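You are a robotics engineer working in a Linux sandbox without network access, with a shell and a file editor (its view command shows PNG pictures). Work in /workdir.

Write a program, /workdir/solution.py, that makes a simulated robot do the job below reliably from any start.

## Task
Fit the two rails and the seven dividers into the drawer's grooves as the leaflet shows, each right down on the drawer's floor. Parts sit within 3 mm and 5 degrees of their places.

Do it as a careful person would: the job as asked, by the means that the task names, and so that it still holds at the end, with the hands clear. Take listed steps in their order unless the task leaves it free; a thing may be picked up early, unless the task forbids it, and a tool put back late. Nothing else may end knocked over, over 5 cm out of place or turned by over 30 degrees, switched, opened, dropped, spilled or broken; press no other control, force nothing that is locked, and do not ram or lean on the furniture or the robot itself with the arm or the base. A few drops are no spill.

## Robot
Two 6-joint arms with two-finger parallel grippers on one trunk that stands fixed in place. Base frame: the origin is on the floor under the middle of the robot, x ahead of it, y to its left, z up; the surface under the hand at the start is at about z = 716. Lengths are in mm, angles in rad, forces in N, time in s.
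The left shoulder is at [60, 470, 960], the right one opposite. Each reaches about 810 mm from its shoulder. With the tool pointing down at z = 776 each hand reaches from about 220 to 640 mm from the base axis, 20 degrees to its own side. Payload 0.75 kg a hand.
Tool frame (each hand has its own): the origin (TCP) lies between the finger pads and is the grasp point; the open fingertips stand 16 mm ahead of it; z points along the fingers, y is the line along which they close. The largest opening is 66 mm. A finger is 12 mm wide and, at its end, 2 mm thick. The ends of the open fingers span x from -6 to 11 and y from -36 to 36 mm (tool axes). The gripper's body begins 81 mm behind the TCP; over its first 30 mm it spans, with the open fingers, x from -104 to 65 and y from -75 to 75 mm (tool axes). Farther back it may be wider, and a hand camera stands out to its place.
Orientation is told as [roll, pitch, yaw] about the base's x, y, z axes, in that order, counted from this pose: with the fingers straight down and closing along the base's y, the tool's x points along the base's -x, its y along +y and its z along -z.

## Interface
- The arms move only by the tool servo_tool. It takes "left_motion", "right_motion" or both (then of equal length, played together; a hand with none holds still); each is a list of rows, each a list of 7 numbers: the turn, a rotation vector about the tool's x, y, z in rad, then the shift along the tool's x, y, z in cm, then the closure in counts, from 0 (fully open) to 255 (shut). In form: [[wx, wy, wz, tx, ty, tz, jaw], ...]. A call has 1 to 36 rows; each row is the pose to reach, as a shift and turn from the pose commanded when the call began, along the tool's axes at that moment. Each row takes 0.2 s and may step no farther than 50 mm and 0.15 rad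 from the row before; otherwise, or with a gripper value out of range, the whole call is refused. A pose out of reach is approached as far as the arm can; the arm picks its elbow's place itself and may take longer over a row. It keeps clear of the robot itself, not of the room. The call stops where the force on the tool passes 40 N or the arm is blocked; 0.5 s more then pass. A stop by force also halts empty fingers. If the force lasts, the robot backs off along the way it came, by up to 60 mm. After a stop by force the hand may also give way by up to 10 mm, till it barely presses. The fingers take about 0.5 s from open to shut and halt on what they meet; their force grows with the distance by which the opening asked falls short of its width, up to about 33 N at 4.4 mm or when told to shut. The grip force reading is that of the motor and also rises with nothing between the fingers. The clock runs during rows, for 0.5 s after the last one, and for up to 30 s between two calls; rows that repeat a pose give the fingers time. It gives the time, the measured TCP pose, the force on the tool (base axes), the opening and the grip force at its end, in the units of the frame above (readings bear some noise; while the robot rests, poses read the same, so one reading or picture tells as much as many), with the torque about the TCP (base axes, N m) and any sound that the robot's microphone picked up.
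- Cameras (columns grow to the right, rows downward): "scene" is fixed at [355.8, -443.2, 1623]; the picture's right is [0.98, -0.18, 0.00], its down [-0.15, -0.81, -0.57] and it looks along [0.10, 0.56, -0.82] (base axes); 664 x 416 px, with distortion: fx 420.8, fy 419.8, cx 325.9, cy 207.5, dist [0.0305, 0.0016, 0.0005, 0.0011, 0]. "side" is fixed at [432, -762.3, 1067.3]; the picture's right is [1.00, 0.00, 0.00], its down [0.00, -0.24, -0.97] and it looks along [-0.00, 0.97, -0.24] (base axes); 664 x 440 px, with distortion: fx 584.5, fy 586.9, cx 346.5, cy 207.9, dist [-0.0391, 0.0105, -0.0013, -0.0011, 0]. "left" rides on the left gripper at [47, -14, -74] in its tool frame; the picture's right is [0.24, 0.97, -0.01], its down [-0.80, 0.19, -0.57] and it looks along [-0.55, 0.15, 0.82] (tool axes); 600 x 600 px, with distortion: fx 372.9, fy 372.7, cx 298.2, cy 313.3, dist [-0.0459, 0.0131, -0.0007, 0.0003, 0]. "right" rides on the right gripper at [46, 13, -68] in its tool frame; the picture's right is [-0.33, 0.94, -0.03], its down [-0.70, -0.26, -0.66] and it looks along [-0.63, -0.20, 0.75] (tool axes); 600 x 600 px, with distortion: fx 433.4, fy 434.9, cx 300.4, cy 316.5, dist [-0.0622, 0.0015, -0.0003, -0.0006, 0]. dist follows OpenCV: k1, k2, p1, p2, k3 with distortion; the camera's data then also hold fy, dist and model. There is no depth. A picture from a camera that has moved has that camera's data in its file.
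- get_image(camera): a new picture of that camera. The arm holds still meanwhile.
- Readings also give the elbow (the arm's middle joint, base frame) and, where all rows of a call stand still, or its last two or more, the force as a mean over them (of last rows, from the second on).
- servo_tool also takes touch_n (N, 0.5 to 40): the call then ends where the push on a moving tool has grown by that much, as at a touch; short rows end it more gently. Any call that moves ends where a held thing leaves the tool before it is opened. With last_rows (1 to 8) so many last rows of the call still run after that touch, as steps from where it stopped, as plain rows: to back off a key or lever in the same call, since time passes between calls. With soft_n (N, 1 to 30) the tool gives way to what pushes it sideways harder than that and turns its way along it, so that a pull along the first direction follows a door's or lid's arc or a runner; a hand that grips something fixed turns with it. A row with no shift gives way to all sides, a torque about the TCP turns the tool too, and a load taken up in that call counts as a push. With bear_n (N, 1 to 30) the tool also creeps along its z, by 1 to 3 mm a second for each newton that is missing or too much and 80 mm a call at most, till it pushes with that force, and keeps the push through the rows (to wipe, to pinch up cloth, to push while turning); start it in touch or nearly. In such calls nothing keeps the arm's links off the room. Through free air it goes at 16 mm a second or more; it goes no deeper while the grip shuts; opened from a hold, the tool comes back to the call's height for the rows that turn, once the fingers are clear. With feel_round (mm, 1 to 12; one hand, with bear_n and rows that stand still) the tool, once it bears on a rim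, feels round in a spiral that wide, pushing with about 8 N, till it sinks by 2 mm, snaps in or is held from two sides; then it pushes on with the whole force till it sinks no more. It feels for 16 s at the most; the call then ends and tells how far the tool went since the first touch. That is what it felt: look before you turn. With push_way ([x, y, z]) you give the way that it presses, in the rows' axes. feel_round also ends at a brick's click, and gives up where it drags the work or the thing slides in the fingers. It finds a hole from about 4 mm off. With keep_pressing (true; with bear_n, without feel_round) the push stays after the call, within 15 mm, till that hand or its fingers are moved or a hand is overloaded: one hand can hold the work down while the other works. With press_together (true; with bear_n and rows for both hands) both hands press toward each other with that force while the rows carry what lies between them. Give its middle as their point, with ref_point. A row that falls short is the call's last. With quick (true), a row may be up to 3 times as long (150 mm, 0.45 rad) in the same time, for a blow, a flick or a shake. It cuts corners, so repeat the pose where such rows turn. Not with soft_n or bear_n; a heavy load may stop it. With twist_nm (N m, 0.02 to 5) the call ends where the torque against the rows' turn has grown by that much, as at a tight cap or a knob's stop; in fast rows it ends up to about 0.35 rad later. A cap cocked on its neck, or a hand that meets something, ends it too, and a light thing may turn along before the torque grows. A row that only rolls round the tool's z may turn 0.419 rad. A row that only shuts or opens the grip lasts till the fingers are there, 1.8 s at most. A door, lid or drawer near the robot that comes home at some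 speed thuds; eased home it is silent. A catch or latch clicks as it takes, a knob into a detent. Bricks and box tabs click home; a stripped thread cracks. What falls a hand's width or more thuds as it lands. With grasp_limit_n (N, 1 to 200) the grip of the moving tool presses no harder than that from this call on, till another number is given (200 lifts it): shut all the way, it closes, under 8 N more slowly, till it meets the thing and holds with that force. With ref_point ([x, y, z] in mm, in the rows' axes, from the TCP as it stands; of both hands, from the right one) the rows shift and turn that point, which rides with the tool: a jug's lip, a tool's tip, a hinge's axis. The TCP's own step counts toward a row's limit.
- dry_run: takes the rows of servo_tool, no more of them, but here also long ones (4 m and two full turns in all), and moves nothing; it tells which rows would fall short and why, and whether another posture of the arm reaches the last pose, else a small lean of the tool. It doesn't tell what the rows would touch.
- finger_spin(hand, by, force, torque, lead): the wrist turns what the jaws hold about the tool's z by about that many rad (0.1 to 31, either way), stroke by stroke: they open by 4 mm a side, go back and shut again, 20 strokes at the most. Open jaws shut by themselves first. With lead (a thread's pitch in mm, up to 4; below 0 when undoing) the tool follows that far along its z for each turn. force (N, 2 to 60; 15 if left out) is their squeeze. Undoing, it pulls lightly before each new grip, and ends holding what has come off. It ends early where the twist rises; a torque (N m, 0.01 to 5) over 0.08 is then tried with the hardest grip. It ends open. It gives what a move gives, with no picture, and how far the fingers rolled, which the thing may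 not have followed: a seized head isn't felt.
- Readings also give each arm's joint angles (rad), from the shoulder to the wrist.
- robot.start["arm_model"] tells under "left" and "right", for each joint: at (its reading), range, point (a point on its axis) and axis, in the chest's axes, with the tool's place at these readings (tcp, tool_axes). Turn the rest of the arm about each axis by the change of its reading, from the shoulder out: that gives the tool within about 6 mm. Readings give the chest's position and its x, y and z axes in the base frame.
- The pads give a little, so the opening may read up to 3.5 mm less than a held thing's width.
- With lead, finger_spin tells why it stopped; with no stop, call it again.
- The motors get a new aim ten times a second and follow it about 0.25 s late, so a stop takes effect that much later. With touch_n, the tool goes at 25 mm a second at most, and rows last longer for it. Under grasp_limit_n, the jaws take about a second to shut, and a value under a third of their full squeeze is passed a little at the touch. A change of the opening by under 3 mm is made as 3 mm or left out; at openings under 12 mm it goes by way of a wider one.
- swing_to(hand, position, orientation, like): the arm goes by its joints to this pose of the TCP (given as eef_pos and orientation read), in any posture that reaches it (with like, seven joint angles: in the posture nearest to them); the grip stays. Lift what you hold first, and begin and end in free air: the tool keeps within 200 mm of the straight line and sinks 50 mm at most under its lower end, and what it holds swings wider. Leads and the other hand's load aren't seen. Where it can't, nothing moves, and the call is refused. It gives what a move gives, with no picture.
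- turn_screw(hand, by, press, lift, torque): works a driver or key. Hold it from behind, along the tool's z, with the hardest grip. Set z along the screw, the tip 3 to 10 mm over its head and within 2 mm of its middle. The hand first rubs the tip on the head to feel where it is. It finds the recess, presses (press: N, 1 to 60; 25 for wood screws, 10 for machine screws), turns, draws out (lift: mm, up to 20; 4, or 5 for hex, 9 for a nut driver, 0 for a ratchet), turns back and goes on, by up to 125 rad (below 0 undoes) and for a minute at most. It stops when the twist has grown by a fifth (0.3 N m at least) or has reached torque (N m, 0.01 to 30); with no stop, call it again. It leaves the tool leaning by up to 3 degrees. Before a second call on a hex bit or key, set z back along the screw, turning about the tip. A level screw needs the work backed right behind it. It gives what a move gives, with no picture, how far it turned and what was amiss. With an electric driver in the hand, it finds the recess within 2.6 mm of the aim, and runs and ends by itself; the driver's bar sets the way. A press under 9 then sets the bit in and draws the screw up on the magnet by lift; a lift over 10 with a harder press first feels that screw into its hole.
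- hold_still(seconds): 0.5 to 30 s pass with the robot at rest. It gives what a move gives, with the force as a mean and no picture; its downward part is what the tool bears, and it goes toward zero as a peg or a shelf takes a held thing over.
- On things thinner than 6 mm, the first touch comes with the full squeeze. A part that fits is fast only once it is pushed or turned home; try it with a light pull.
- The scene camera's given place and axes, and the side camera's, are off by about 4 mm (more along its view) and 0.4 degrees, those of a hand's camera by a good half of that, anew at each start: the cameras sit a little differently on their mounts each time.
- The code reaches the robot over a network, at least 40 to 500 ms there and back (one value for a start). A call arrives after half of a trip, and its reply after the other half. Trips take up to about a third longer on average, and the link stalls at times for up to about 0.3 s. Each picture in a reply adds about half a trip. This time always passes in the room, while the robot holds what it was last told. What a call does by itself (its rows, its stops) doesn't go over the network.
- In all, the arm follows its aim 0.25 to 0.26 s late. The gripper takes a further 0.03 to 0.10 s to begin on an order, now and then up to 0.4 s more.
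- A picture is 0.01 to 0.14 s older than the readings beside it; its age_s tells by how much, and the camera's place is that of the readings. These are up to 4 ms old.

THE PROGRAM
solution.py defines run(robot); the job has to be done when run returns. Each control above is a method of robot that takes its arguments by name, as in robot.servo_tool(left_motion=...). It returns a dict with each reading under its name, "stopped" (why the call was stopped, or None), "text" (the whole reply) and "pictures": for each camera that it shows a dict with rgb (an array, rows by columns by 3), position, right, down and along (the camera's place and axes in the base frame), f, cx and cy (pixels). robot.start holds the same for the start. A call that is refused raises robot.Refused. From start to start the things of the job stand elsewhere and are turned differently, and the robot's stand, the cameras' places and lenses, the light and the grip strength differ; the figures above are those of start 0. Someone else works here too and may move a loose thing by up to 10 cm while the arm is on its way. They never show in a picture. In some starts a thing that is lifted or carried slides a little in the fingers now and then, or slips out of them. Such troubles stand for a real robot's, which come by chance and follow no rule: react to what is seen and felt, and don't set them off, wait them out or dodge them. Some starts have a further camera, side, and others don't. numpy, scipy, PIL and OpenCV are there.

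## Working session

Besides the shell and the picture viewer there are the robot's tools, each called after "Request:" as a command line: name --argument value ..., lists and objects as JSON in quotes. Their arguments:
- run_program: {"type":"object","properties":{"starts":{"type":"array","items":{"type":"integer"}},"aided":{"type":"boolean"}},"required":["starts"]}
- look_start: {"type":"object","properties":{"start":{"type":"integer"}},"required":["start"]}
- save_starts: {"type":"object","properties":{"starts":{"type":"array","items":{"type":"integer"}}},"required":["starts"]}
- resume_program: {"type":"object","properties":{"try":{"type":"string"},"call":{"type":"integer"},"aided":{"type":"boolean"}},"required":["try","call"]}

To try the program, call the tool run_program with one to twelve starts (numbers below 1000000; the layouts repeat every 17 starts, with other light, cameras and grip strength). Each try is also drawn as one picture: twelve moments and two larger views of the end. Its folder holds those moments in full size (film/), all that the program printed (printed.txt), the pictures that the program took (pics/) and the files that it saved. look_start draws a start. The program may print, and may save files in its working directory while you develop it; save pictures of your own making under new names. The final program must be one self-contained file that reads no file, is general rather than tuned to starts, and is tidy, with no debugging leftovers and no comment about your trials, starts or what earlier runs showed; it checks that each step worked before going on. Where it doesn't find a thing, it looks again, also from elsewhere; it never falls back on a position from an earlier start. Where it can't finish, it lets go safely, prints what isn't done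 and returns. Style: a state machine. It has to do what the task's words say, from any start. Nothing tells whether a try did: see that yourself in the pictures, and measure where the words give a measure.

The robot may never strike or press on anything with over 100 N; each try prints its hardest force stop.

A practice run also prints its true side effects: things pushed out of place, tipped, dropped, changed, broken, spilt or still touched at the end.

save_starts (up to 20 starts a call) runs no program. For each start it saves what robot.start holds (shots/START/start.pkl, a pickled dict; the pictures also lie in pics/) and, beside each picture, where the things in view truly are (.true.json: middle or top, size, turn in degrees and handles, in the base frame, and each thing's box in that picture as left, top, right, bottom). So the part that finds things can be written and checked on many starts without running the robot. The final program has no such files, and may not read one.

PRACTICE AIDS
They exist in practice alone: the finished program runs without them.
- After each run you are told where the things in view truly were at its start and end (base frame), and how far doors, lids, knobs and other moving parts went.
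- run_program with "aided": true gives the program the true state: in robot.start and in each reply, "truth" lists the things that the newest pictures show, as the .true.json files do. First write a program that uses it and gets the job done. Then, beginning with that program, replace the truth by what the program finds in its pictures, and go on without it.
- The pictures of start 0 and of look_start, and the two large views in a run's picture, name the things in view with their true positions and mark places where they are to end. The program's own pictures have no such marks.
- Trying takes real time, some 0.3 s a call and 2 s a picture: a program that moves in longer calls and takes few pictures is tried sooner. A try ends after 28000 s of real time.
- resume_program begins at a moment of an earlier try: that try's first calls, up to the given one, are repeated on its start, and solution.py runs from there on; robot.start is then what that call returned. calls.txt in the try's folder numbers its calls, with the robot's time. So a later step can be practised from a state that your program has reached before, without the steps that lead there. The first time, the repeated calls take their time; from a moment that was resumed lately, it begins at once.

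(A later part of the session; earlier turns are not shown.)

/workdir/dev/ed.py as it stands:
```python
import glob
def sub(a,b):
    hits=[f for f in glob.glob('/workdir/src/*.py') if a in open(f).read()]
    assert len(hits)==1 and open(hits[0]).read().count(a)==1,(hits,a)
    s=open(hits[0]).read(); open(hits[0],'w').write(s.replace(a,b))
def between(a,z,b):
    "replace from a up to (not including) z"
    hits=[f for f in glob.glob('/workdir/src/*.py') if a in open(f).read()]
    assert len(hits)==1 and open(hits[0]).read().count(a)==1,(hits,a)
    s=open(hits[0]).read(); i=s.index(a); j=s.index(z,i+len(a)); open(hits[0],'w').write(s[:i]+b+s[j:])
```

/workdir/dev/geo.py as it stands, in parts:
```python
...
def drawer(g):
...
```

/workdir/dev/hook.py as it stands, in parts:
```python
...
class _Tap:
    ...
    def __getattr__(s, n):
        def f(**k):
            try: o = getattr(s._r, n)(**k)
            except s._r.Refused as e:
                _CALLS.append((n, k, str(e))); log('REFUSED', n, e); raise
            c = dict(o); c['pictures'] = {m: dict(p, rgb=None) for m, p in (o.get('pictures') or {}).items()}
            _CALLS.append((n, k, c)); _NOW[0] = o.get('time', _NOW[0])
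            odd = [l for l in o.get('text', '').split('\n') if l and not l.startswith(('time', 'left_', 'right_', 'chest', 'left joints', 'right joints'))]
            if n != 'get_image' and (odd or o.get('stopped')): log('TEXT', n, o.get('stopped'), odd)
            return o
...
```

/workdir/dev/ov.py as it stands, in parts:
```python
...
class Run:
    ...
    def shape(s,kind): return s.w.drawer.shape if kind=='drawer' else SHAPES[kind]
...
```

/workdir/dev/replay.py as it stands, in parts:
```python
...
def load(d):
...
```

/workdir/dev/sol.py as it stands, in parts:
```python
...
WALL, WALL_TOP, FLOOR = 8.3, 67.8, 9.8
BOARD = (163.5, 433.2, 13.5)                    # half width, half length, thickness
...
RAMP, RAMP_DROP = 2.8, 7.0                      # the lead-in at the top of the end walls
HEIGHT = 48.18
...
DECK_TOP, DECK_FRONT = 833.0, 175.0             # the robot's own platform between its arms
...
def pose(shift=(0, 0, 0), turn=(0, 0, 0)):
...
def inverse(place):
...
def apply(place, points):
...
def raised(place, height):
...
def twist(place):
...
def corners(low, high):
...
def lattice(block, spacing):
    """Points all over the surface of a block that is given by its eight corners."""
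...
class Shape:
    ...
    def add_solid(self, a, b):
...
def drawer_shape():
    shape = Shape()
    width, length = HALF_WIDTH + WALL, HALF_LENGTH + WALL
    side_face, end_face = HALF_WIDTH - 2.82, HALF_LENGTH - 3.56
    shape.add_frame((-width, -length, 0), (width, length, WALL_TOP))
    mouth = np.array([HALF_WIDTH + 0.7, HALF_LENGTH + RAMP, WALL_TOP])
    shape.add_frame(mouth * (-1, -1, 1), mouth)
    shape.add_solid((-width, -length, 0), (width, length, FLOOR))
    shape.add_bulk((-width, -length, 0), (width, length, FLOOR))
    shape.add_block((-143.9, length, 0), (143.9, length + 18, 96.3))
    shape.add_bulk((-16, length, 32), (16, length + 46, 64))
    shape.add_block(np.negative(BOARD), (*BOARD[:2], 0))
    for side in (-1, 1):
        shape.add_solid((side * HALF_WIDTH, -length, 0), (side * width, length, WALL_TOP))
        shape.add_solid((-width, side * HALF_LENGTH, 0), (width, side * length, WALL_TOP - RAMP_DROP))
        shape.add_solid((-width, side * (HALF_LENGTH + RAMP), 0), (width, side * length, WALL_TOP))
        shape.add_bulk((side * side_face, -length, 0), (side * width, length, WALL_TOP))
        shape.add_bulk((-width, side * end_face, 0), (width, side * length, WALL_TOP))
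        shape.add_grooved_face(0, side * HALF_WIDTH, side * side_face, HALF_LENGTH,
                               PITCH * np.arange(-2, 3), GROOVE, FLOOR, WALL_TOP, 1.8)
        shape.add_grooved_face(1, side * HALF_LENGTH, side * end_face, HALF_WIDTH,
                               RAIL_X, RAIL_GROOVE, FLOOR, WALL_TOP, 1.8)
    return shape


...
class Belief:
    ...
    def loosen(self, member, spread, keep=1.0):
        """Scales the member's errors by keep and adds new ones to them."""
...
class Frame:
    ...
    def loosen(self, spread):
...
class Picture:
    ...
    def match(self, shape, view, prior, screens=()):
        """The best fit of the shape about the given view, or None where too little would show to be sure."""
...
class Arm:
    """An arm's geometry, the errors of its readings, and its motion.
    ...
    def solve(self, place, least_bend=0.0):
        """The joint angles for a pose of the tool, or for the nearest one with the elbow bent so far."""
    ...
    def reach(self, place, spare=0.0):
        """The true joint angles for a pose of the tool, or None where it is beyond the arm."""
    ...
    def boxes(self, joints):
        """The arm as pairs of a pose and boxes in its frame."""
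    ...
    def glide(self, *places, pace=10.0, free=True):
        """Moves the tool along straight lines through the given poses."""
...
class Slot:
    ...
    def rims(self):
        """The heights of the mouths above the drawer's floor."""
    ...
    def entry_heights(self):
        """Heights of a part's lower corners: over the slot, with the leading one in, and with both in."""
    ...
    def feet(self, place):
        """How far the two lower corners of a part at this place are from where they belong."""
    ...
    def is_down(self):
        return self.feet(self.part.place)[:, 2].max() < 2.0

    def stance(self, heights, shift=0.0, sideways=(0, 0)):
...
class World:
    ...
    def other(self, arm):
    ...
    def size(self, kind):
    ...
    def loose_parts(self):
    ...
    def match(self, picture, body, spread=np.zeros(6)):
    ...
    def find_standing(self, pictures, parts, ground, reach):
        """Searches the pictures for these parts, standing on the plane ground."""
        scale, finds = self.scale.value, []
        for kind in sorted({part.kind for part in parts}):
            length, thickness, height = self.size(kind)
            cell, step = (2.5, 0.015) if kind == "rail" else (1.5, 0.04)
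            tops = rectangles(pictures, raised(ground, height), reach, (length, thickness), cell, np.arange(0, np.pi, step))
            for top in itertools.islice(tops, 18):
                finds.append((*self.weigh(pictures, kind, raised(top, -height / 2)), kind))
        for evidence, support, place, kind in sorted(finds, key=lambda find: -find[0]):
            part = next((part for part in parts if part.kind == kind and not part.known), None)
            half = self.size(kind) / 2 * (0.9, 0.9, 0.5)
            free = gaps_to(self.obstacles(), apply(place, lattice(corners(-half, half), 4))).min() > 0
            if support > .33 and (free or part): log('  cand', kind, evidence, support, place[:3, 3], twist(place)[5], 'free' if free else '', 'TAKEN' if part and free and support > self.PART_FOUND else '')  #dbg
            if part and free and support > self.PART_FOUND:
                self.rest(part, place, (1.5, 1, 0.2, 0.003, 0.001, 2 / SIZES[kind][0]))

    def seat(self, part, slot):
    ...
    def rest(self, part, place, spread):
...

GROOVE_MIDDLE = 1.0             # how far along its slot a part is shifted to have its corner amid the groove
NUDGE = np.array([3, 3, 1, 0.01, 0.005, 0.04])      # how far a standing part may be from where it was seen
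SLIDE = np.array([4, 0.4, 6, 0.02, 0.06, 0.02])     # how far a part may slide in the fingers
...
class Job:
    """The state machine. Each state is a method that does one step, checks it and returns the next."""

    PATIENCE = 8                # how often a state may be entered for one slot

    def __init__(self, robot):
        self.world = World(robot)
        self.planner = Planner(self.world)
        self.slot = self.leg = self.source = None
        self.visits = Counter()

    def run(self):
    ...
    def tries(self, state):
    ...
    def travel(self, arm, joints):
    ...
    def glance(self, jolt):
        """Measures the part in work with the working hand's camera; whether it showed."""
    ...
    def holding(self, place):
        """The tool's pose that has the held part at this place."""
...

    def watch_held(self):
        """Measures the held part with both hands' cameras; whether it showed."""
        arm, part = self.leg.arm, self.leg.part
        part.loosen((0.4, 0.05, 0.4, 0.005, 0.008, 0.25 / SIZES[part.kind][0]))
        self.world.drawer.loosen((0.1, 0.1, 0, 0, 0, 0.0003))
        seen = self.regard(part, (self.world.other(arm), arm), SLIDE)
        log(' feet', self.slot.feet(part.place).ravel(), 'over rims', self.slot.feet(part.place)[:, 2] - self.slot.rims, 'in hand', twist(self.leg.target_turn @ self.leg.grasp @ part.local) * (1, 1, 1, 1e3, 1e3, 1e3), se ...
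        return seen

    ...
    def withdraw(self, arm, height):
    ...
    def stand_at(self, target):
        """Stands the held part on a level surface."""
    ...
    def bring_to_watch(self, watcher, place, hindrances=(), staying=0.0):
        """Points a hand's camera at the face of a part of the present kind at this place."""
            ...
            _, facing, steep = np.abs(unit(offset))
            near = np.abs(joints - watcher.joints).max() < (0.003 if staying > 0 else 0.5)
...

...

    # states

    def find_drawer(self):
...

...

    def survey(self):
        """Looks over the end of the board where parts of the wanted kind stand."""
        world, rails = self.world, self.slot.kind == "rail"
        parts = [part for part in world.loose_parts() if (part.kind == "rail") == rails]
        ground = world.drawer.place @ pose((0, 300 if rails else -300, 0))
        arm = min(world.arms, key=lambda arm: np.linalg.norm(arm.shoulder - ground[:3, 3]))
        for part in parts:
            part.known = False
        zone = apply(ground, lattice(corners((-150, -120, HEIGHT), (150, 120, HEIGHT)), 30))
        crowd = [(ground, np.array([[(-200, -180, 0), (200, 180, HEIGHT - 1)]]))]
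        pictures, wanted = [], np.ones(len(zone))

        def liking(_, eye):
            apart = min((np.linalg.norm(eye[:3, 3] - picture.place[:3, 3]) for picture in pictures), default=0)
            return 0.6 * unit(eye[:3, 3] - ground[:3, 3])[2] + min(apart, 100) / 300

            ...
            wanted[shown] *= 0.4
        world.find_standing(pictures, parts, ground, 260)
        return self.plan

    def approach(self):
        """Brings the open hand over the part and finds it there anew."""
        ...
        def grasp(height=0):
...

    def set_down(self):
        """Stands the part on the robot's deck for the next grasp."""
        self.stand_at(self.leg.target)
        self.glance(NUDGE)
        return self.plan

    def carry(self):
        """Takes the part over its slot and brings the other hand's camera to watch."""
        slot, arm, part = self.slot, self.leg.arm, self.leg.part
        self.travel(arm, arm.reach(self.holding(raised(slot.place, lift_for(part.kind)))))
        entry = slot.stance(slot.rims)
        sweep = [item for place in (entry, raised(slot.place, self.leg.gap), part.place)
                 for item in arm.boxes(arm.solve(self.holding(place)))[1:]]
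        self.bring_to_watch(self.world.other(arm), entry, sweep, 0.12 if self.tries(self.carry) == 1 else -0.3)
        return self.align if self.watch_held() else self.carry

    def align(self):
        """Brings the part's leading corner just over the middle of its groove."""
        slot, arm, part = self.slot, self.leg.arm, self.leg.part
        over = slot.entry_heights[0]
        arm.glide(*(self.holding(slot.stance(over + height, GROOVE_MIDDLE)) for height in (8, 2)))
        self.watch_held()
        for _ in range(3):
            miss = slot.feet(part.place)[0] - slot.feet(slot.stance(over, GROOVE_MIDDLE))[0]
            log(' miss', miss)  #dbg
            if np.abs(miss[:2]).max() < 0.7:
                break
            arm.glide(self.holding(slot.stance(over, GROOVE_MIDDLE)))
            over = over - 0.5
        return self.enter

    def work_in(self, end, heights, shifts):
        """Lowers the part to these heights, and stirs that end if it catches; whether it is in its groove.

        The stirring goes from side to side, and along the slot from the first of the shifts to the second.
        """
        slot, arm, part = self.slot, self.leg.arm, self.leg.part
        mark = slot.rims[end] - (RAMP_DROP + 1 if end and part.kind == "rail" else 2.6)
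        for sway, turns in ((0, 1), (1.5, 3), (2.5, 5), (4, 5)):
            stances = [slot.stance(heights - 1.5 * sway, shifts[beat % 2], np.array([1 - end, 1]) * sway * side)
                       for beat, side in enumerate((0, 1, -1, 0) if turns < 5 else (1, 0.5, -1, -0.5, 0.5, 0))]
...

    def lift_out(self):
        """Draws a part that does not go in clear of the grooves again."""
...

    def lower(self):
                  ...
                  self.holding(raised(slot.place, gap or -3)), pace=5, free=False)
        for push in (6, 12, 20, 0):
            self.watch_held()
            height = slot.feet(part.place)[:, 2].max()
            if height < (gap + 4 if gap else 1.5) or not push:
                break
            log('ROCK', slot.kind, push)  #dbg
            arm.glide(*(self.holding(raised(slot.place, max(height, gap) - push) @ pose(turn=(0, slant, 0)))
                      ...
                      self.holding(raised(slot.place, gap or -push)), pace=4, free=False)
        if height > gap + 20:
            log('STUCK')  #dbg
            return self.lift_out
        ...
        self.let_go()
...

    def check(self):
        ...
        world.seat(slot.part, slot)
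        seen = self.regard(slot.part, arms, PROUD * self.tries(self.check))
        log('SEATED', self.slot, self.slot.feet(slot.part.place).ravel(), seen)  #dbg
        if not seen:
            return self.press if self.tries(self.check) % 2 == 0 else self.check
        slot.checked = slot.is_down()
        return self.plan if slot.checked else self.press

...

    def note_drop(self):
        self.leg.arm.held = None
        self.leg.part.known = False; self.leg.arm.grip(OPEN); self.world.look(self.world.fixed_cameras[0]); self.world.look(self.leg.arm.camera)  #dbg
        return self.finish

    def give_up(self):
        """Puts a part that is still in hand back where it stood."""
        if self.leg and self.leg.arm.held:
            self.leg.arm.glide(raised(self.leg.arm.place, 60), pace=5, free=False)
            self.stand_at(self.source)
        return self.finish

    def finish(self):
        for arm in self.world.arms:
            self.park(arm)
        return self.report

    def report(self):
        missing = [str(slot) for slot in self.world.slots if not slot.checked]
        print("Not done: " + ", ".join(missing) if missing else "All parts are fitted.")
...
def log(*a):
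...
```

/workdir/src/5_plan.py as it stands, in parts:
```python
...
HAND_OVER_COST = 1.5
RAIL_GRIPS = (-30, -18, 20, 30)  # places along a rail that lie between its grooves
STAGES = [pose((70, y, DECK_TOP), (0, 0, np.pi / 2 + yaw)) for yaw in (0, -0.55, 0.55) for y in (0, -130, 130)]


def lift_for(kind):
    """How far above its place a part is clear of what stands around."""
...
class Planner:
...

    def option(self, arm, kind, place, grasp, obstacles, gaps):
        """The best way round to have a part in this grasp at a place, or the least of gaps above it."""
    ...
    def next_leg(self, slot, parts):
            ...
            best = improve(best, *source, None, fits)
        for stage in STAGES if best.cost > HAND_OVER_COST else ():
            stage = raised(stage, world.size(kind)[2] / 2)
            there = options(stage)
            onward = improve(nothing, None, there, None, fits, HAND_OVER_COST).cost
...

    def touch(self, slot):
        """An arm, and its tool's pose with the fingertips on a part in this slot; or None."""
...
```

```bash
cd /workdir && cat dev/dr.py; ./py dev/dr.py 011_116 415 482 | cut -c1-220; ./lg 11 116 360 420 | grep LEG; grep -h "slid" runs/011_*/log.txt | sed 's/.*slid *\[ *//' | awk '{printf "%s ", $1}' | tr ' ' '\n' | sort -n | tr '\n' ' '
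```

```text
from ov import *
r=Run(sys.argv[1]); a,b=int(sys.argv[2]),int(sys.argv[3])
np.set_printoptions(precision=1,suppress=True,linewidth=200)
for t,n,k in r.R:
    if t=='drive' and a<=n<=b:
        print(n,k['side'][0],'F' if k['free'] else 'c','q',np.round(k['read'],2).tolist(),'travel',(k['goal']-k['origin'])*1e3,'miss',(k['read']-k['goal'])*1e3,'aim-read',(k['aim']-k['read'])*1e3,'h',k['heading'].astype(int),'err',k['err'])
415 l F q [-1.31, -0.83, 1.53, -1.44, 0.64, 1.96] travel [   0.8   69.8   22.2 -128.5  -15.2  155.9] miss [-2.  -0.5 -2.5  7.7 -2.7 -9. ] aim-read [  5.8  -6.5   2.7 -15.1   1.3  16.7] h [ 1  1  1 -1 -1  1] err [-0.5 -0.
417 l F q [-1.31, -0.97, 1.48, -1.21, 0.68, 1.67] travel [   0.  -135.3  -50.9  232.7   44.3 -294.8] miss [ 2.3 -0.5  5.9 -1.9  1.3  5.4] aim-read [ -2.3 -32.6 -17.5  -5.4  -0.4  -2.5] h [ 0 -1 -1  1  1 -1] err [ 0.6  1.
418 l F q [-0.83, -0.23, 0.42, 0.8, 0.67, -1.06] travel [  479.2   743.1 -1065.3  2028.6   -11.1 -2731.4] miss [ -1.4  -5.   -0.4 -12.2   1.8   1.9] aim-read [  0.7 -11.5 -15.1   9.1  -4.7  -1.9] h [ 1  1 -1  1 -1 -1] er
419 r F q [0.36, -0.52, 0.78, 1.03, 0.93, 0.08] travel [ -149.4  1157.8 -1089.5   983.2  -437.   -425.2] miss [ 0.1  0.8 -7.2 -1.8  7.4  2. ] aim-read [ -3.6 -12.4  -8.7   8.2  -9.4  -5.6] h [-1  1 -1  1 -1 -1] err [-0.2
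422 l F q [-0.83, -0.23, 0.47, 0.84, 0.64, -1.11] travel [  2.5  -6.2  46.6  35.1 -30.  -45.1] miss [-3.1  3.8  7.   3.2 -3.4 -7.1] aim-read [  3.5 -17.  -10.2   0.8  -0.3   6.1] h [ 1  1  1  1 -1 -1] err [-2.4 -1.  -5.2
425 l F q [-0.83, -0.23, 0.46, 0.84, 0.64, -1.1] travel [  2.6   3.4 -14.9  -3.8   7.    7.1] miss [-2.4 -0.2 -2.1 -2.4  1.1  3.1] aim-read [  4.4 -14.6 -15.4   1.1  -1.8   7.5] h [ 1  1 -1 -1  1  1] err [-1.1 -1.5  0.8]
426 l F q [-0.83, -0.23, 0.47, 0.84, 0.64, -1.11] travel [ 2.6  1.2  2.   3.3 -2.  -4.2] miss [-2.7  0.5 10.4  2.3 -3.8 -1. ] aim-read [  5.6 -15.2 -15.5   1.1   1.    1.8] h [ 1  1  1  1 -1 -1] err [-2.4 -0.7 -4.3]
427 l F q [-0.83, -0.23, 0.46, 0.83, 0.64, -1.1] travel [  2.8   0.  -10.4   0.    3.1   0. ] miss [-2.5 -0.2 -3.7 -9.   3.7 11. ] aim-read [  6.4 -28.4 -15.4  10.   -3.9  -5.5] h [ 1  0 -1  0  1  0] err [-1.4 -1.6  0.7]
428 l c q [-0.83, -0.22, 0.45, 0.85, 0.64, -1.12] travel [  3.1  20.1  -4.4  18.7 -11.7 -24.6] miss [-6.2 -7.8 -2.5 -5.6  7.9  4.8] aim-read [ 11.   -7.2 -15.8   7.4  -8.9   1.1] h [ 1  1 -1 -1  1  1] err [-2.4 -3.2  5.7
431 l c q [-0.83, -0.21, 0.44, 0.82, 0.64, -1.09] travel [  8.   20.6 -22.8 -27.    5.1  27.4] miss [-3.5 -8.4  1.2  3.3 -0.2  1.7] aim-read [ -2.1  -6.6 -19.5  -1.6  -0.9   4.2] h [-1  1 -1 -1  1  1] err [-0.9 -2.4  5.9
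434 l c q [-0.83, -0.17, 0.35, 0.75, 0.71, -1.01] travel [ -0.9  45.2 -88.2 -67.8  74.6  74.5] miss [-2.7 -4.5 -4.8 -8.7  5.1  7.8] aim-read [  7.5 -10.7 -13.5  10.5  -6.3  -1.9] h [ 1  1 -1 -1  1  1] err [-1.2 -2.1  4.2
437 l c q [-0.81, -0.13, 0.23, 0.57, 0.81, -0.84] travel [  19.    52.2 -134.3 -175.7  109.1  158.8] miss [  1.7 -11.7   8.2  -1.1 -13.    4.4] aim-read [  3.1 -31.1 -26.6   2.8  10.    1.5] h [ 1 -1 -1 -1 -1  1] err [ 1
440 l c q [-0.82, -0.17, 0.34, 0.71, 0.71, -0.98] travel [  -9.7  -27.9   99.5  151.4  -97.6 -135. ] miss [ -6.2   0.6   0.9 -10.1   7.9   6.9] aim-read [  0.6 -43.3  -8.   15.1 -10.7  -8.9] h [-1 -1  1  1 -1 -1] err [-4
441 l c q [-0.82, -0.16, 0.34, 0.74, 0.69, -1.0] travel [  5.1   8.   19.5  33.6 -29.6 -38. ] miss [ -2.1  -3.  -17.2  -7.9   5.2  13.4] aim-read [ -3.4 -39.6  10.1  12.9  -8.  -15.5] h [-1 -1  1  1 -1 -1] err [ 0.6 -3.2
444 l c q [-0.82, -0.16, 0.35, 0.75, 0.67, -1.03] travel [  5.1  12.    8.1   7.9 -15.3 -12. ] miss [-6.2 -9.5 -6.2  4.2  3.4 -3.5] aim-read [  0.6  -5.8 -12.1   0.7  -4.6   1.4] h [-1  1 -1  1  1 -1] err [-1.1 -4.4  9.7
447 l c q [-0.82, -0.17, 0.38, 0.76, 0.61, -1.06] travel [ 17.1  -1.5  48.4   8.4 -66.9 -25.9] miss [-15.4  -2.6 -28.5  -0.8  18.2  -1.9] aim-read [ 20.2 -40.   21.4   5.6 -20.9  -0.2] h [ 1 -1  1  1 -1 -1] err [-3.8 -9.
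451 l c q [-0.79, -0.17, 0.38, 0.63, 0.57, -0.95] travel [  40.    16.4   -3.6 -137.9  -43.2  112.4] miss [-17.3 -15.8  -4.4  13.3   6.   -8.8] aim-read [ 22.1 -26.9  -2.8  -8.8  -9.1  14.8] h [ 1 -1  1  1 -1  1] err [ -
457 l c q [-0.78, -0.26, 0.29, 0.51, 0.74, -0.79] travel [  0.  -85.  -69.6 -98.  125.5 116.2] miss [  3.    8.2 -20.2  -2.    7.    5.9] aim-read [ -3.3 -50.7   1.6   3.5  -8.7   0.1] h [ 0 -1 -1 -1  1  1] err [2.5 1.  
459 l F q [-0.76, -0.24, 0.44, 0.54, 0.52, -0.87] travel [  23.5   22.   155.6   25.7 -224.3  -81.6] miss [-1.4  2.5 -4.6  5.7  1.8 -0.7] aim-read [  6.2 -17.6  -2.7  -1.4  -5.   -1.3] h [ 1  1  1  1 -1 -1] err [ 0.1 -0.
460 r F q [0.48, -0.68, 1.35, 1.99, 0.38, -0.22] travel [ 123.  -173.8  559.7  957.  -533.2 -299.7] miss [-1.2  6.9  3.5  7.5 -3.7 -5.2] aim-read [  5.8 -38.8  -1.7  -1.6  -1.1   0.5] h [ 1 -1  1  1 -1 -1] err [-0.2 -1.9
463 l F q [-0.76, -0.25, 0.46, 0.54, 0.52, -0.87] travel [ 0.  -7.6 13.8  2.5 -3.2 -6.6] miss [ 0.1 -0.8  3.9 -1.8 -2.9  2.7] aim-read [  0.6 -43.   -9.3   3.4  -1.1  -4.5] h [ 0 -1  1  1 -1 -1] err [-0.5 -0.1 -0.8]
464 r F q [0.36, -0.58, 0.79, 0.83, 0.89, -0.49] travel [ -121.5   108.7  -564.8 -1167.6   516.2  -267.7] miss [ 3.7 -4.   5.  -4.3 -5.1  5.7] aim-read [ -6.3 -12.  -19.2   4.    3.1  -7.6] h [-1  1 -1 -1  1 -1] err [-1.
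467 l F q [-0.83, -0.23, 0.51, 1.03, 0.58, -1.29] travel [ -73.1   10.6   61.9  514.6   65.8 -438.8] miss [ -0.8   3.4 -16.5 -13.3   3.1  11.9] aim-read [ -3.7 -19.2  -1.1  16.3  -5.2 -14.5] h [-1  1 -1  1 -1 -1] err [ 0
470 l F q [-0.83, -0.23, 0.51, 1.0, 0.59, -1.26] travel [  2.    5.9  -8.9 -45.6  11.   41.1] miss [-0.5 -1.9 -0.6  2.9  1.1 -1.5] aim-read [  7.  -16.   -9.7   3.5  -3.    1.1] h [ 1  1 -1 -1  1  1] err [ 0.2 -0.3  1.9]
471 l c q [-0.83, -0.21, 0.5, 1.01, 0.59, -1.27] travel [  1.2  24.5 -10.   11.6  -8.1 -15.6] miss [-4.  -1.7  2.  -2.3  6.8  0.7] aim-read [ 10.7 -15.5 -12.2   7.6  -9.   -0.5] h [ 1  1 -1 -1  1  1] err [-2.  -0.9 -0.2]
474 l c q [-0.83, -0.2, 0.47, 0.98, 0.59, -1.25] travel [  8.   18.  -37.6 -34.1   0.   37.8] miss [ -8.2  -5.5  10.2   6.4   6.7 -11.7] aim-read [ 14.9 -11.8 -20.4  -1.1  -9.8  11.9] h [ 1  1 -1 -1  0  1] err [-4.2 -2.3
475 l c q [-0.83, -0.19, 0.47, 1.01, 0.57, -1.28] travel [  7.   19.6  -0.6  23.9 -18.6 -25. ] miss [-10.4  -8.4  -6.    0.8   2.5   2.3] aim-read [  6.8 -36.1   6.6   7.8  -6.3 -10.3] h [-1 -1  1  1 -1 -1] err [-3.4 -7.
478 l c q [-0.83, -0.17, 0.43, 0.94, 0.58, -1.22] travel [ 16.   31.1 -40.8 -69.3   8.1  70.1] miss [-13.2 -14.2  -2.3  -1.9  -2.2  -5. ] aim-read [ 9.6 -3.2 -7.9 10.5 -0.2 -3. ] h [-1  1 -1  1  1 -1] err [-4.9 -9.6 11.4
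482 l c q [-0.84, -0.18, 0.48, 1.09, 0.54, -1.36] travel [   8.6    6.8   50.1  143.8  -30.3 -132.7] miss [-14.8 -11.2  -8.3   0.1  -0.6   0.6] aim-read [ 21.5 -33.3   9.    8.5  -3.   -8.6] h [ 1 -1  1  1 -1 -1] err [ -
[390 831s] LEG medium divider in groove 2 right 6.53 grasp [ 0. 0. -1.28 0. 0.08 0. ] from [ 410.67 -346.21 752.8 ] to [ 70. -130. 857.72] gap 0
[408 867s] LEG medium divider in groove 2 left 5.00 grasp [-32.13 0. 4.72 0. -0.96 0. ] from [ 69.34 -129.2 857.92] to slot gap 40
-1.2 -1.12 -0.86 -0.85 -0.84 -0.84 -0.82 -0.81 -0.72 -0.72 -0.71 -0.7 -0.68 -0.64 -0.61 -0.61 -0.61 -0.58 -0.56 -0.54 -0.53 -0.52 -0.51 -0.5 -0.5 -0.47 -0.46 -0.46 -0.39 -0.36 -0.36 -0.35 -0.35 -0.33 -0.3 -0.27 -0.26 -0.21 -0.2 -0.18 -0.18 -0.17 -0.17 -0.15 -0.12 -0.12 -0.1 -0.09 -0.03 -0.02 -0.01 -0.01 0.01 0.01 0.02 0.03 0.04 0.04 0.05 0.06 0.07 0.07 0.08 0.08 0.08 0.09 0.11 0.11 0.12 0.18 0.22 0.25 0.31 0.33 0.37 0.45 0.6 1.94 2.26 2.28 2.28 2.66 2.72 3.2 
```

```bash
cd /workdir && cat > dev/en.py <<'E'
"entry table: ./py dev/en.py 11 [kind]"
import sys,glob,re,numpy as np
np.set_printoptions(precision=1,suppress=True,linewidth=200,sign=' ')
V=lambda s:[np.array(x.split(),float) for x in re.findall(r'\[([-\d\. e+]+)\]',s)]
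f=lambda v:'('+','.join(f'{x:.1f}' for x in v)+')'
for d in sorted(glob.glob(f'runs/{sys.argv[1].zfill(3)}_*')):
    out=None;miss=None
    for l in open(d+'/log.txt'):
        m=re.match(r'\[(\d+) \d+s\] +(\w+) ?(.*)',l)
        if not m: continue
        n,k,r=m.groups()
        if k=='miss': miss=V(r)[0]
        if k=='STATE':
            if r.startswith('enter') and out is None: out=[d[-3:]+':'+n,r.split()[1][0],f(miss[:2])]; end=0; cnt=0
            elif out and not r.startswith('enter'):
                if (cnt>2 or not r.startswith('lower')) and out[1] in (sys.argv[2] if sys.argv[2:] else 'rlsm'): print(*out,r.split()[0])
                out=None
        if out and k=='feet': v=V(r); out.append(f([*v[0][3*end:3*end+2],v[1][end]])); cnt+=1
        if out and k=='slid': out.append('|%.1f|'%V(r)[0][0]); end=1
E
./py dev/en.py 11
```

```text
103:309 s (-0.8,-0.5) (1.5,0.1,-1.7) (1.9,-0.9,-3.8) |0.3| (0.1,-0.1,-2.9) lower
103:352 s (0.1,0.6) (2.5,2.1,-0.2) (2.6,-0.1,-6.5) |-0.0| (-0.0,0.0,-2.8) lower
103:460 m (-0.6,-1.2) (0.5,-0.1,-1.4) (-0.4,-0.2,-7.8) |-0.2| (-0.5,0.6,-4.5) lower
104:61 r (0.6,0.1) (1.2,-0.4,-8.7) |-0.6| (-0.7,-3.3,-1.1) (-1.1,-2.7,-2.6) (-0.8,-3.0,-1.5) (-0.7,-4.0,-1.3) lift_out
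104:88 r (-1.6,-1.9) (3.5,-1.9,-9.9) |3.2| (3.0,-1.2,-1.9) (3.2,-2.1,-1.5) (3.0,-2.1,-2.0) (3.0,-2.0,-2.0) lift_out
104:208 l (-0.6,-0.5) (2.3,0.5,-5.0) |2.3| (2.5,0.2,0.9) (3.1,-0.6,1.3) (3.5,-1.0,1.0) (1.1,0.2,-8.9) lower
104:247 l (11.6,-11.5) (13.0,-10.9,32.3) (11.8,-10.5,29.2) (13.7,-13.1,33.4) (15.6,-14.4,37.1) lift_out
106:83 r (-0.1,1.4) (3.5,-1.3,-9.9) |-0.7| (-0.2,0.2,-6.2) (0.8,0.1,-6.4) (0.3,-0.1,-5.3) (-0.6,-0.4,-13.7) lower
106:178 l (-0.2,-0.1) (1.1,0.2,-4.7) |-0.5| (-0.4,0.5,-1.5) (-0.1,-0.3,-7.4) lower
106:267 s (-2.0,1.3) (1.9,-2.3,-0.4) (2.5,-0.1,-7.1) |-0.0| (0.4,0.1,-4.3) lower
106:397 m (3.2,-1.6) (1.1,0.1,-6.2) |-0.3| (0.3,0.2,-0.9) (-0.2,-0.3,-4.6) lower
107:185 l (-0.1,-0.3) (2.3,0.4,-4.8) |2.3| (2.4,1.2,-0.3) (3.7,2.5,0.8) (4.5,1.9,0.6) (5.2,0.3,1.4) lift_out
107:265 s (-0.1,0.1) (2.5,-0.7,-1.4) (3.9,-1.9,-0.7) (1.8,-0.7,-6.5) |-0.2| (-0.4,-0.1,-1.9) (-0.2,0.6,-4.7) lower
107:308 s (-0.0,0.2) (1.0,2.1,-0.2) (2.6,0.7,-3.1) |-0.1| (0.1,0.8,-1.7) (0.6,1.3,-0.8) (0.6,0.8,-7.9) lower
107:352 s (-0.1,0.1) (2.5,0.8,-1.2) (3.4,-0.4,-6.7) |2.7| (3.0,-2.5,0.7) (3.1,-0.9,0.5) (2.9,1.1,0.5) (2.4,2.4,0.5) lift_out
107:438 m (1.0,-1.1) (0.7,2.9,0.9) (1.8,4.3,-1.1) (1.7,5.3,0.3) (2.1,6.4,-1.3) lift_out
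107:508 m (-0.1,-0.5) (2.6,0.7,-8.6) |-0.5| (-0.5,-0.6,-2.4) (0.3,0.0,-13.0) lower
109:258 s (-0.4,0.1) (2.4,-0.3,0.9) (1.4,0.2,-5.3) |0.1| (0.8,0.2,-1.2) (0.4,0.5,-5.6) lower
109:378 m (-0.1,0.6) (0.5,-0.7,-6.0) |0.5| (0.7,-1.4,-0.3) (0.3,-0.9,-1.6) (0.3,-0.6,-12.2) lower
110:298 s (-0.2,0.3) (2.0,0.6,-1.5) (2.8,1.2,-5.0) |0.0| (-0.3,-0.5,-5.8) lower
110:388 m (0.3,-0.4) (-0.3,-0.6,-2.3) (0.7,-0.3,-2.9) |0.4| (-0.7,-2.1,5.1) (-0.1,0.4,-9.1) lower
113:199 l (1.1,-0.4) (1.6,0.4,-1.8) (0.3,-0.2,-9.0) |-0.5| (0.5,0.2,-4.5) lower
113:260 s (0.3,-0.2) (2.8,-1.2,-3.8) |2.7| (3.0,-0.4,1.4) (2.5,-0.5,8.2) (-5.3,-1.4,-5.0) lower
114:245 s (0.2,0.7) (0.2,0.3,-1.8) (1.8,0.2,-5.7) |0.1| (0.5,0.7,-5.7) lower
114:298 s (-0.6,-0.6) (2.3,0.0,-2.4) (0.7,-0.1,-3.8) |0.1| (-0.0,-0.1,-1.4) (1.0,0.3,-6.7) lower
114:340 s (-0.0,-0.8) (1.8,2.2,-2.1) (3.1,0.7,-7.4) |-0.6| (-0.1,0.7,-4.3) lower
114:394 m (-0.2,0.6) (0.8,-0.2,-5.8) |-0.1| (-0.2,-0.1,-1.5) (-0.6,-0.6,-5.1) lower
116:201 l (1.2,1.0) (0.5,0.2,-1.7) (2.2,-0.3,-6.6) |-0.5| (-0.9,0.8,-6.2) lower
116:241 l (0.2,-1.4) (1.6,0.9,-1.9) (1.8,0.3,-8.3) |0.1| (0.2,-0.2,-6.2) lower
116:294 s (0.3,0.1) (1.1,-0.1,-2.6) |-0.4| (-0.5,-0.2,-1.8) (0.1,-1.4,-1.0) (0.1,-0.4,-6.6) lower
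116:336 s (-0.6,0.3) (0.3,0.2,-2.4) (0.8,-0.2,-9.0) |0.0| (0.1,-1.2,-7.2) lower
116:427 m (2.5,1.5) (2.0,4.0,-0.2) (-1.4,4.5,-0.5) (-0.2,2.7,0.6) (5.7,-0.7,-13.3) |2.3| (0.1,3.1,-0.1) (2.4,4.3,1.2) (4.2,9.9,1.3) (6.5,11.8,2.8) lift_out
116:470 m (-0.3,0.3) (2.8,1.0,-6.9) |1.9| (2.6,7.7,1.3) (3.6,11.1,0.9) (12.1,12.4,2.2) (-14.7,0.7,-8.6) lower
118:230 s (-0.2,-0.2) (0.8,0.6,-0.2) (0.7,-0.1,-7.5) |0.0| (-0.4,-0.0,-3.4) lower
118:268 s (-1.1,-0.8) (1.2,0.3,-1.7) (2.3,0.3,-7.2) |0.2| (0.2,-0.0,-2.3) (0.1,0.6,-5.3) lower
118:309 s (0.7,-0.5) (1.9,0.3,-1.6) (1.4,1.0,-5.8) |-0.6| (-1.5,-0.0,-4.5) lower
118:351 m (-0.6,1.7) (0.9,0.0,-2.1) (0.3,0.0,-3.7) |-0.4| (-0.0,-0.0,-5.3) lower
```

```bash
cd /workdir && cat > dev/lo.py <<'E'
"lowering table: ./py dev/lo.py 11"
import sys,glob,re,numpy as np
V=lambda s:[np.array(x.split(),float) for x in re.findall(r'\[([-\d\. e+]+)\]',s)]
for d in sorted(glob.glob(f'runs/{sys.argv[1].zfill(3)}_*')):
    out=None;gap='0'
    for l in open(d+'/log.txt'):
        m=re.match(r'\[(\d+) \d+s\] +(\w+) ?(.*)',l)
        if not m: continue
        n,k,r=m.groups()
        if k=='LEG': gap=r.split()[-1]
        if k=='STATE' and r.startswith('lower'): out=[d[-3:]+':'+n,r.split()[1][0],'g'+gap]; cnt=0
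        if out and k=='feet': v=V(r); out.append('(%.1f,%.1f h%.0f,%.0f)'%(v[0][2],v[0][5],v[2][2],v[2][4])); cnt+=1
        if out and k=='SEATED':
            v=V(r)[0]
            if cnt>1 or gap!='0' or sys.argv[2:]: print(*out[:9],'=> %.1f,%.1f'%(v[2],v[5]),r.split()[-1])
            out=None
E
./py dev/lo.py 11
```

```text
103:171 l g0 (0.4,1.7 h-0,-30) (0.1,1.1 h0,-34) => 0.3,0.2 True
103:209 l g0 (1.6,1.4 h-1,10) (0.9,0.3 h-1,23) => 0.5,-0.9 True
103:319 s g0 (1.0,1.9 h1,-14) (0.5,1.5 h1,-19) (0.2,1.1 h1,-25) => 0.3,-0.1 True
103:470 m g0 (1.6,0.8 h-1,19) (1.9,0.9 h-1,25) (1.6,0.6 h-0,34) (1.8,0.5 h0,40) => 0.9,0.0 True
106:99 r g0 (7.0,19.1 h2,-66) (-0.1,3.7 h3,-78) (0.2,0.8 h3,-70) => 0.4,0.3 True
106:311 s g0 (2.3,2.8 h2,-8) (0.5,1.5 h2,-20) (-0.1,1.1 h2,-38) => 0.2,-0.3 True
106:407 m g0 (5.1,4.1 h1,-12) (2.3,2.0 h1,-15) (2.1,1.6 h2,-20) (-0.2,-2.1 h2,-19) => 1.8,1.5 True
107:72 r g24 (28.4,26.8 h0,-13) (18.6,20.9 h0,-18) => 0.1,0.5 True
107:111 r g0 (3.0,0.3 h-0,-4) (-0.2,0.2 h-0,-11) => 0.7,0.4 True
107:324 s g0 (3.4,3.5 h1,-7) (1.0,0.8 h1,-1) => 0.8,0.3 True
109:87 r g0 (2.1,-1.9 h1,23) (0.9,0.7 h1,31) => 0.6,0.2 True
109:174 l g0 (1.0,1.6 h1,1) (0.9,1.6 h1,-4) (0.6,0.9 h2,-1) => 0.4,0.6 True
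109:271 s g0 (1.7,2.1 h-2,6) (0.7,0.8 h-1,10) => 0.4,-0.1 True
109:307 s g0 (3.7,3.5 h1,3) (2.9,3.4 h1,-1) (1.9,3.0 h1,-11) (2.3,3.7 h4,-28) => 0.4,0.8 True
109:392 m g20 (21.9,21.0 h3,14) => 0.9,0.3 True
109:426 m g0 (2.1,1.5 h3,11) (1.9,1.1 h3,13) (1.9,1.0 h4,13) (2.5,1.5 h8,9) => 0.6,0.5 True
113:209 l g0 (1.7,1.6 h-4,33) (2.0,0.9 h-4,51) (0.3,0.7 h-4,63) => 0.5,0.1 True
113:273 s g0 (15.7,16.3 h-7,-79) (13.2,14.3 h-7,-79) (8.8,10.1 h-7,-79) (1.4,3.3 h-7,-79) => -0.0,-0.0 False
114:350 s g0 (1.6,0.9 h3,13) (0.5,0.9 h3,14) => 0.3,0.3 True
114:404 m g0 (1.8,1.4 h0,-24) (1.6,0.4 h1,-11) (0.5,0.1 h1,-10) => 0.7,-0.0 True
116:90 r g0 (-0.1,2.1 h-1,5) (-0.1,0.4 h-1,11) => 0.1,0.2 True
116:346 s g20 (20.9,20.8 h-0,-1) => -3.6,-3.1 True
118:166 l g0 (2.2,0.3 h-4,-20) (-0.1,0.0 h-4,-18) => 0.3,1.2 True
118:319 s g0 (1.1,2.1 h-4,9) (0.3,1.4 h-4,-0) => 0.1,0.4 True
118:361 m g8 (8.6,9.2 h-4,-76) => 0.5,0.3 True
```

```bash
cd /workdir && cp -r src dev/src_011 && ./py - <<'E'
from ed import *
sub("""    shape.add_solid((-width, -length, 0), (width, length, FLOOR))
""","")
sub("""        return self.feet(self.part.place)[:, 2].max() < 2.0
""","""        return self.feet(self.part.place)[:, 2].max() < 2.5
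""")
sub("""GROOVE_MIDDLE = 1.0 ""","""GROOVE_MIDDLE = 0.8 """)
sub("PATIENCE = 8 ","PATIENCE = 15")
# planner: resting place
sub("""    def touch(self, slot):""","""    def resting_place(self, arm, source):
        \"\"\"Where the arm best stands the part that it holds: where it came from, or on the deck.\"\"\"
        part, obstacles = arm.held, self.world.obstacles(arm.held)
        options = [(self.option(arm, part.kind, place, inverse(part.local), obstacles, (0,)), place)
                   for place in (source, *self.stages(part.kind))]
        option, place = min(options, key=lambda pair: pair[0].cost)
        return place if option.turn is None else place @ option.turn

    def touch(self, slot):""")
sub("""        for stage in STAGES if best.cost > HAND_OVER_COST else ():
            stage = raised(stage, world.size(kind)[2] / 2)
""","""        for stage in self.stages(kind) if best.cost > HAND_OVER_COST else ():
""")
sub("""STAGES = [pose((70, y, DECK_TOP), (0, 0, np.pi / 2 + yaw)) for yaw in (0, -0.55, 0.55) for y in (0, -130, 130)]
""","")
sub("""    def option(self, arm, kind, place, grasp, obstacles, gaps):""","""    def stages(self, kind):
        \"\"\"Places for a part on the robot's deck.\"\"\"
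        height = DECK_TOP + self.world.size(kind)[2] / 2
        return [pose((70, y, height), (0, 0, np.pi / 2 + yaw)) for yaw in (0, -0.55, 0.55) for y in (0, -130, 130)]

    def option(self, arm, kind, place, grasp, obstacles, gaps):""")
# job
sub("""    def watch_held(self):""","""    def has_slid(self):
        \"\"\"Whether the part has moved so far in the fingers that it should be grasped anew.\"\"\"
        planned, actual = self.leg.target_turn @ self.leg.grasp, inverse(self.leg.part.local)
        tip = apply(actual, Arm.FINGERTIP)
        along, _, up = tip - apply(planned, Arm.FINGERTIP)
        turn = np.linalg.norm(twist(inverse(planned) @ actual)[3:])
        return abs(along) > 8 or up < -8 or tip[2] > HEIGHT / 2 - 6 or turn > 0.17

    def watch_held(self):""")
between("    def survey(self):","        crowd = ","""    def survey(self):
        \"\"\"Looks over the end of the board where parts of the wanted kind stand, or the deck if one was left there.\"\"\"
        world, rails = self.world, self.slot.kind == "rail"
        parts = [part for part in world.loose_parts() if (part.kind == "rail") == rails]
        ground = world.drawer.place @ pose((0, 300 if rails else -300, 0))
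        staged = [part for part in parts if part.kind == self.slot.kind and part.place[2, 3] > DECK_TOP]
        if staged and self.tries(self.survey) % 3:
            parts, ground = staged, pose((*staged[0].place[:2, 3], DECK_TOP))
        arm = min(world.arms, key=lambda arm: np.linalg.norm(arm.shoulder - ground[:3, 3]))
        for part in parts:
            part.known = False
        half = np.array([150, 120, 0]) * min(1 + 0.2 * (self.tries(self.survey) - 1), 1.6)
        zone = apply(raised(ground, HEIGHT), lattice(corners(-half, half), 30))
""")
sub("""        world.find_standing(pictures, parts, ground, 260)
""","""        world.find_standing(pictures, parts, ground, 260)
        if self.tries(self.survey) > 2:
            world.find_standing(pictures, parts, raised(ground, -BOARD[2]), 320)
""")
sub("""        for kind in sorted({part.kind for part in parts}):""","""        for kind in sorted({part.kind for part in parts if not part.known}):""")
between("    def set_down(self):","    def lift_out(self):","""    def set_down(self):
        \"\"\"Stands the part down for another grasp.\"\"\"
        planned = self.leg.target is not None and not self.has_slid() and self.tries(self.back_off) < 2
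        self.stand_at(self.leg.target if planned else self.planner.resting_place(self.leg.arm, self.source))
        self.glance(NUDGE)
        return self.plan

    def carry(self):
        \"\"\"Takes the part over its slot and brings the other hand's camera to watch.\"\"\"
        slot, arm, part = self.slot, self.leg.arm, self.leg.part
        if self.has_slid() or self.tries(self.carry) % 5 == 0:
            log('REGRASP', self.has_slid())  #dbg
            return self.set_down
        self.travel(arm, arm.reach(self.holding(raised(slot.place, lift_for(part.kind)))))
        entry = slot.stance(slot.rims)
        sweep = [item for place in (entry, raised(slot.place, self.leg.gap), part.place)
                 for item in arm.boxes(arm.solve(self.holding(place)))[1:]]
        self.bring_to_watch(self.world.other(arm), entry, sweep, 0.12 if self.tries(self.carry) == 1 else -0.3)
        if not self.watch_held():
            part.loosen(SLIDE / 2)
            return self.carry
        return self.carry if self.has_slid() else self.align

    def align(self):
        \"\"\"Brings the part's leading corner just over the middle of its groove.\"\"\"
        slot, arm, part = self.slot, self.leg.arm, self.leg.part
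        stances = [slot.stance(slot.entry_heights[0] + height, GROOVE_MIDDLE) for height in (9, 3, 2, 1.5, 1, 0.5)]
        arm.glide(*map(self.holding, stances[:2]))
        self.watch_held()
        for stance in stances[2:]:
            log(' miss', slot.feet(part.place)[0] - slot.feet(stance)[0])  #dbg
            if np.abs(slot.feet(part.place) - slot.feet(stance))[0, :2].max() < 0.7:
                break
            arm.glide(self.holding(stance))
        return self.enter_lead

    def enter_lead(self):
        \"\"\"Sets the leading end into its groove.\"\"\"
        entered = self.work_in(0, (GROOVE_MIDDLE + 0.3, GROOVE_MIDDLE - 0.6))
        return self.enter_tail if entered else self.lift_out

    def enter_tail(self):
        \"\"\"Slides the leading end to its groove's bottom, which brings the other end over its groove, and sets that in.\"\"\"
        slot, arm, part = self.slot, self.leg.arm, self.leg.part
        for _ in range(3):
            arm.glide(self.holding(slot.stance(slot.entry_heights[1], -1.8)), pace=3, free=False)
            log(' slid', slot.feet(part.place).ravel())  #dbg
            if self.has_slid() or np.abs(slot.feet(part.place)[0, :2] + (0.5, 0)).max() > 2:
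                log('LEADOUT', slot.kind)  #dbg
                break
            if self.work_in(1, (-2.0, -0.3)):
                return self.lower if np.abs(slot.feet(part.place)[:, :2]).max() < 2.2 else self.lift_out
        return self.lift_out

""")
sub("""    # states
""","""    def work_in(self, end, shifts):
        \"\"\"Lowers that end of the part, and stirs it toward its groove if it catches; whether it got under the rim.

        The stirring goes from side to side, and along the slot from the first of the shifts to the second.
        \"\"\"
        slot, arm, part = self.slot, self.leg.arm, self.leg.part
        mark = slot.rims[end] - (RAMP_DROP + 1 if end and part.kind == "rail" else 2.6)
        along = across = 0.0
        for sway, sides in ((0, (0, 0)), (1.5, (0, 1, -1, 0)), (2.5, (1, 0.5, -1, -0.5, 0.5, 0))):
            stances = [slot.stance(slot.entry_heights[1 + end] - 1.3 * sway, shifts[beat % 2] - along,
                                   np.array([1 - end, 1]) * (sway * side - across)) for beat, side in enumerate(sides)]
            arm.glide(*map(self.holding, stances), pace=3, free=False)
            if not self.watch_held() or self.has_slid():
                break
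            x, y, z = slot.feet(part.place)[end]
            if z < mark:
                log('IN', slot.kind, end, sway)  #dbg
                return True
            if max(abs(x), abs(y)) > 3.5:
                break
            along, across = 0.5 * (x - GROOVE_MIDDLE) * (1 - end), 0.7 * y
        log('MISSED', slot.kind, end)  #dbg
        return False

    # states
""")
between("        for push in (6, 12, 20, 0):","            log('ROCK'","""        for push in (6, 12, 20, 0):
            sure = self.watch_held() and np.abs(slot.feet(part.place)[:, :2]).max() < 4
            height = slot.feet(part.place)[:, 2].max()
            if height < gap + 4 or not push or not sure or self.has_slid():
                break
""")
sub("""        if height > gap + 20:
            log('STUCK')  #dbg""","""        if not sure or height > min(gap + 20, HEIGHT - 4):
            log('STUCK', sure)  #dbg""")
between("        if not seen:\n            return self.press","        slot.checked = slot.is_down()\n        return self.plan if","""        if not seen and self.tries(self.check) % 4 == 0:
            log('LOST')  #dbg
            slot.part.known, slot.part = False, None
            return self.plan
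        if not seen:
            return self.check if self.tries(self.check) % 2 else self.press
""")
sub("PROUD * self.tries(self.check))","PROUD * min(self.tries(self.check), 3))")
between("    def note_drop(self):","    def finish(self):","""    def note_drop(self):
        \"\"\"Clears the empty hand, and looks for the part in its grooves or where it was taken from.\"\"\"
        world, slot, arm, part = self.world, self.slot, self.leg.arm, self.leg.part
        if np.abs(slot.feet(part.place)[:, :2]).max() < 6:
            world.seat(part, slot)
        else:
            world.rest(part, self.source, NUDGE / 2)
        arm.held = None
        self.withdraw(arm, 30)
        return self.plan

    def give_up(self):
        \"\"\"Stands a part that is still in hand down.\"\"\"
        if self.leg and self.leg.arm.held:
            self.leg.arm.glide(raised(self.leg.arm.place, 60), pace=5, free=False)
            self.stand_at(self.planner.resting_place(self.leg.arm, self.source))
        return self.finish

""")
E
sed -i "s/and not l.startswith(('time',/and not l.startswith(('stops so far', 'time',/" dev/hook.py; ./build; cat dev/dr.py >/dev/null; ./py - <<'E'
import pickle
for s in (108,117):
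    st,C=pickle.load(open(f'runs/011_start{s}/calls.pkl','rb'))
    for n,k,o in C:
        if isinstance(o,dict) and o.get('stopped'): print(o['stopped'], [round(r[5]*10) for r in k['left_motion']], o['left_eef_pos'], prev['left_eef_pos'], o['text'][-300:])
        if isinstance(o,dict) and 'left_eef_pos' in o: prev=o
E
```

```text
1777 solution.py
stopped in row 6 (left hand): the held thing left the tool; the commanded pose is now the measured one [-10, -25, -38, -53, -68, -83, -98, -107, -111, -113, -114, -115, -116] [469.3, 328.3, 831.8] [470.4, 327.7, 773.4] ight_elbow: [116.0, -306.0, 1212.0]
left joints allow a turn about the tool's z of: [3.316, -2.618]
chest position: [0.1, 0.2, 959.9]
chest axes: [[1.0, 0.0, 0.0], [0.0, 1.0, 0.0], [0.0, 0.0, 1.0]]
stopped in row 6 (left hand): the held thing left the tool; the commanded pose is now the measured one
stopped in row 6 (left hand): the held thing left the tool; the commanded pose is now the measured one [-10, -25, -38, -53, -68, -83, -98, -107, -112, -114, -115, -116, -116] [428.5, 277.1, 846.9] [429.2, 275.3, 780.3] ght_elbow: [163.0, -426.9, 1245.0]
left joints allow a turn about the tool's z of: [3.316, -2.618]
chest position: [0.1, -0.0, 960.1]
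chest axes: [[1.0, 0.0, 0.0], [0.0, 1.0, 0.0], [0.0, 0.0, 1.0]]
stopped in row 6 (left hand): the held thing left the tool; the commanded pose is now the measured one
```

```bash
cd /workdir && (./py dev/mock.py 14 0 > /tmp/a.txt 2>&1 & ./py dev/mock.py 3 9 > /tmp/b.txt 2>&1; wait); cat /tmp/a.txt /tmp/b.txt | cut -c1-250; grep -c "REGRASP\|MISSED\|STUCK\|LEADOUT" /tmp/mock{14,0,3,9}.txt
```

```text
14: All parts are fitted.
   774 s cpu 43 r2l2.46D r2r0.89 r1l1.84D r1r0.26 l2r1.72D l2l0.19 l5r0.02 s1r2.39D s1l0.88 s3r2.78s24 s5r0.10 m2r6.26D m2l4.73s36 m4r3.39s28
0: All parts are fitted.
   827 s cpu 56 r2l0.04 r1l0.04 l2r1.56D l2l0.01 l5r0.28 s1r1.69D s1l0.02 s3r1.82D s3l0.02 s5r2.16D s5l0.20 m2r1.68D m2l0.02 m4r1.67D m4l0.16
3: All parts are fitted.
   705 s cpu 38 r2l1.70D r2r0.18 r1l0.47 l2r1.29 l5r0.05 s1r1.70D s1l0.19 s3r0.53 s5r0.02 m2r3.29D m2l1.74s12 m4r0.28
9: All parts are fitted.
   695 s cpu 35 r2l0.06 r1l0.06 l2r0.14 l5r0.04 s1r1.54D s1l0.02 s3r0.33 s5r0.02 m2r1.57D m2l0.02 m4r0.14
/tmp/mock14.txt:0
/tmp/mock0.txt:0
/tmp/mock3.txt:0
/tmp/mock9.txt:0
```

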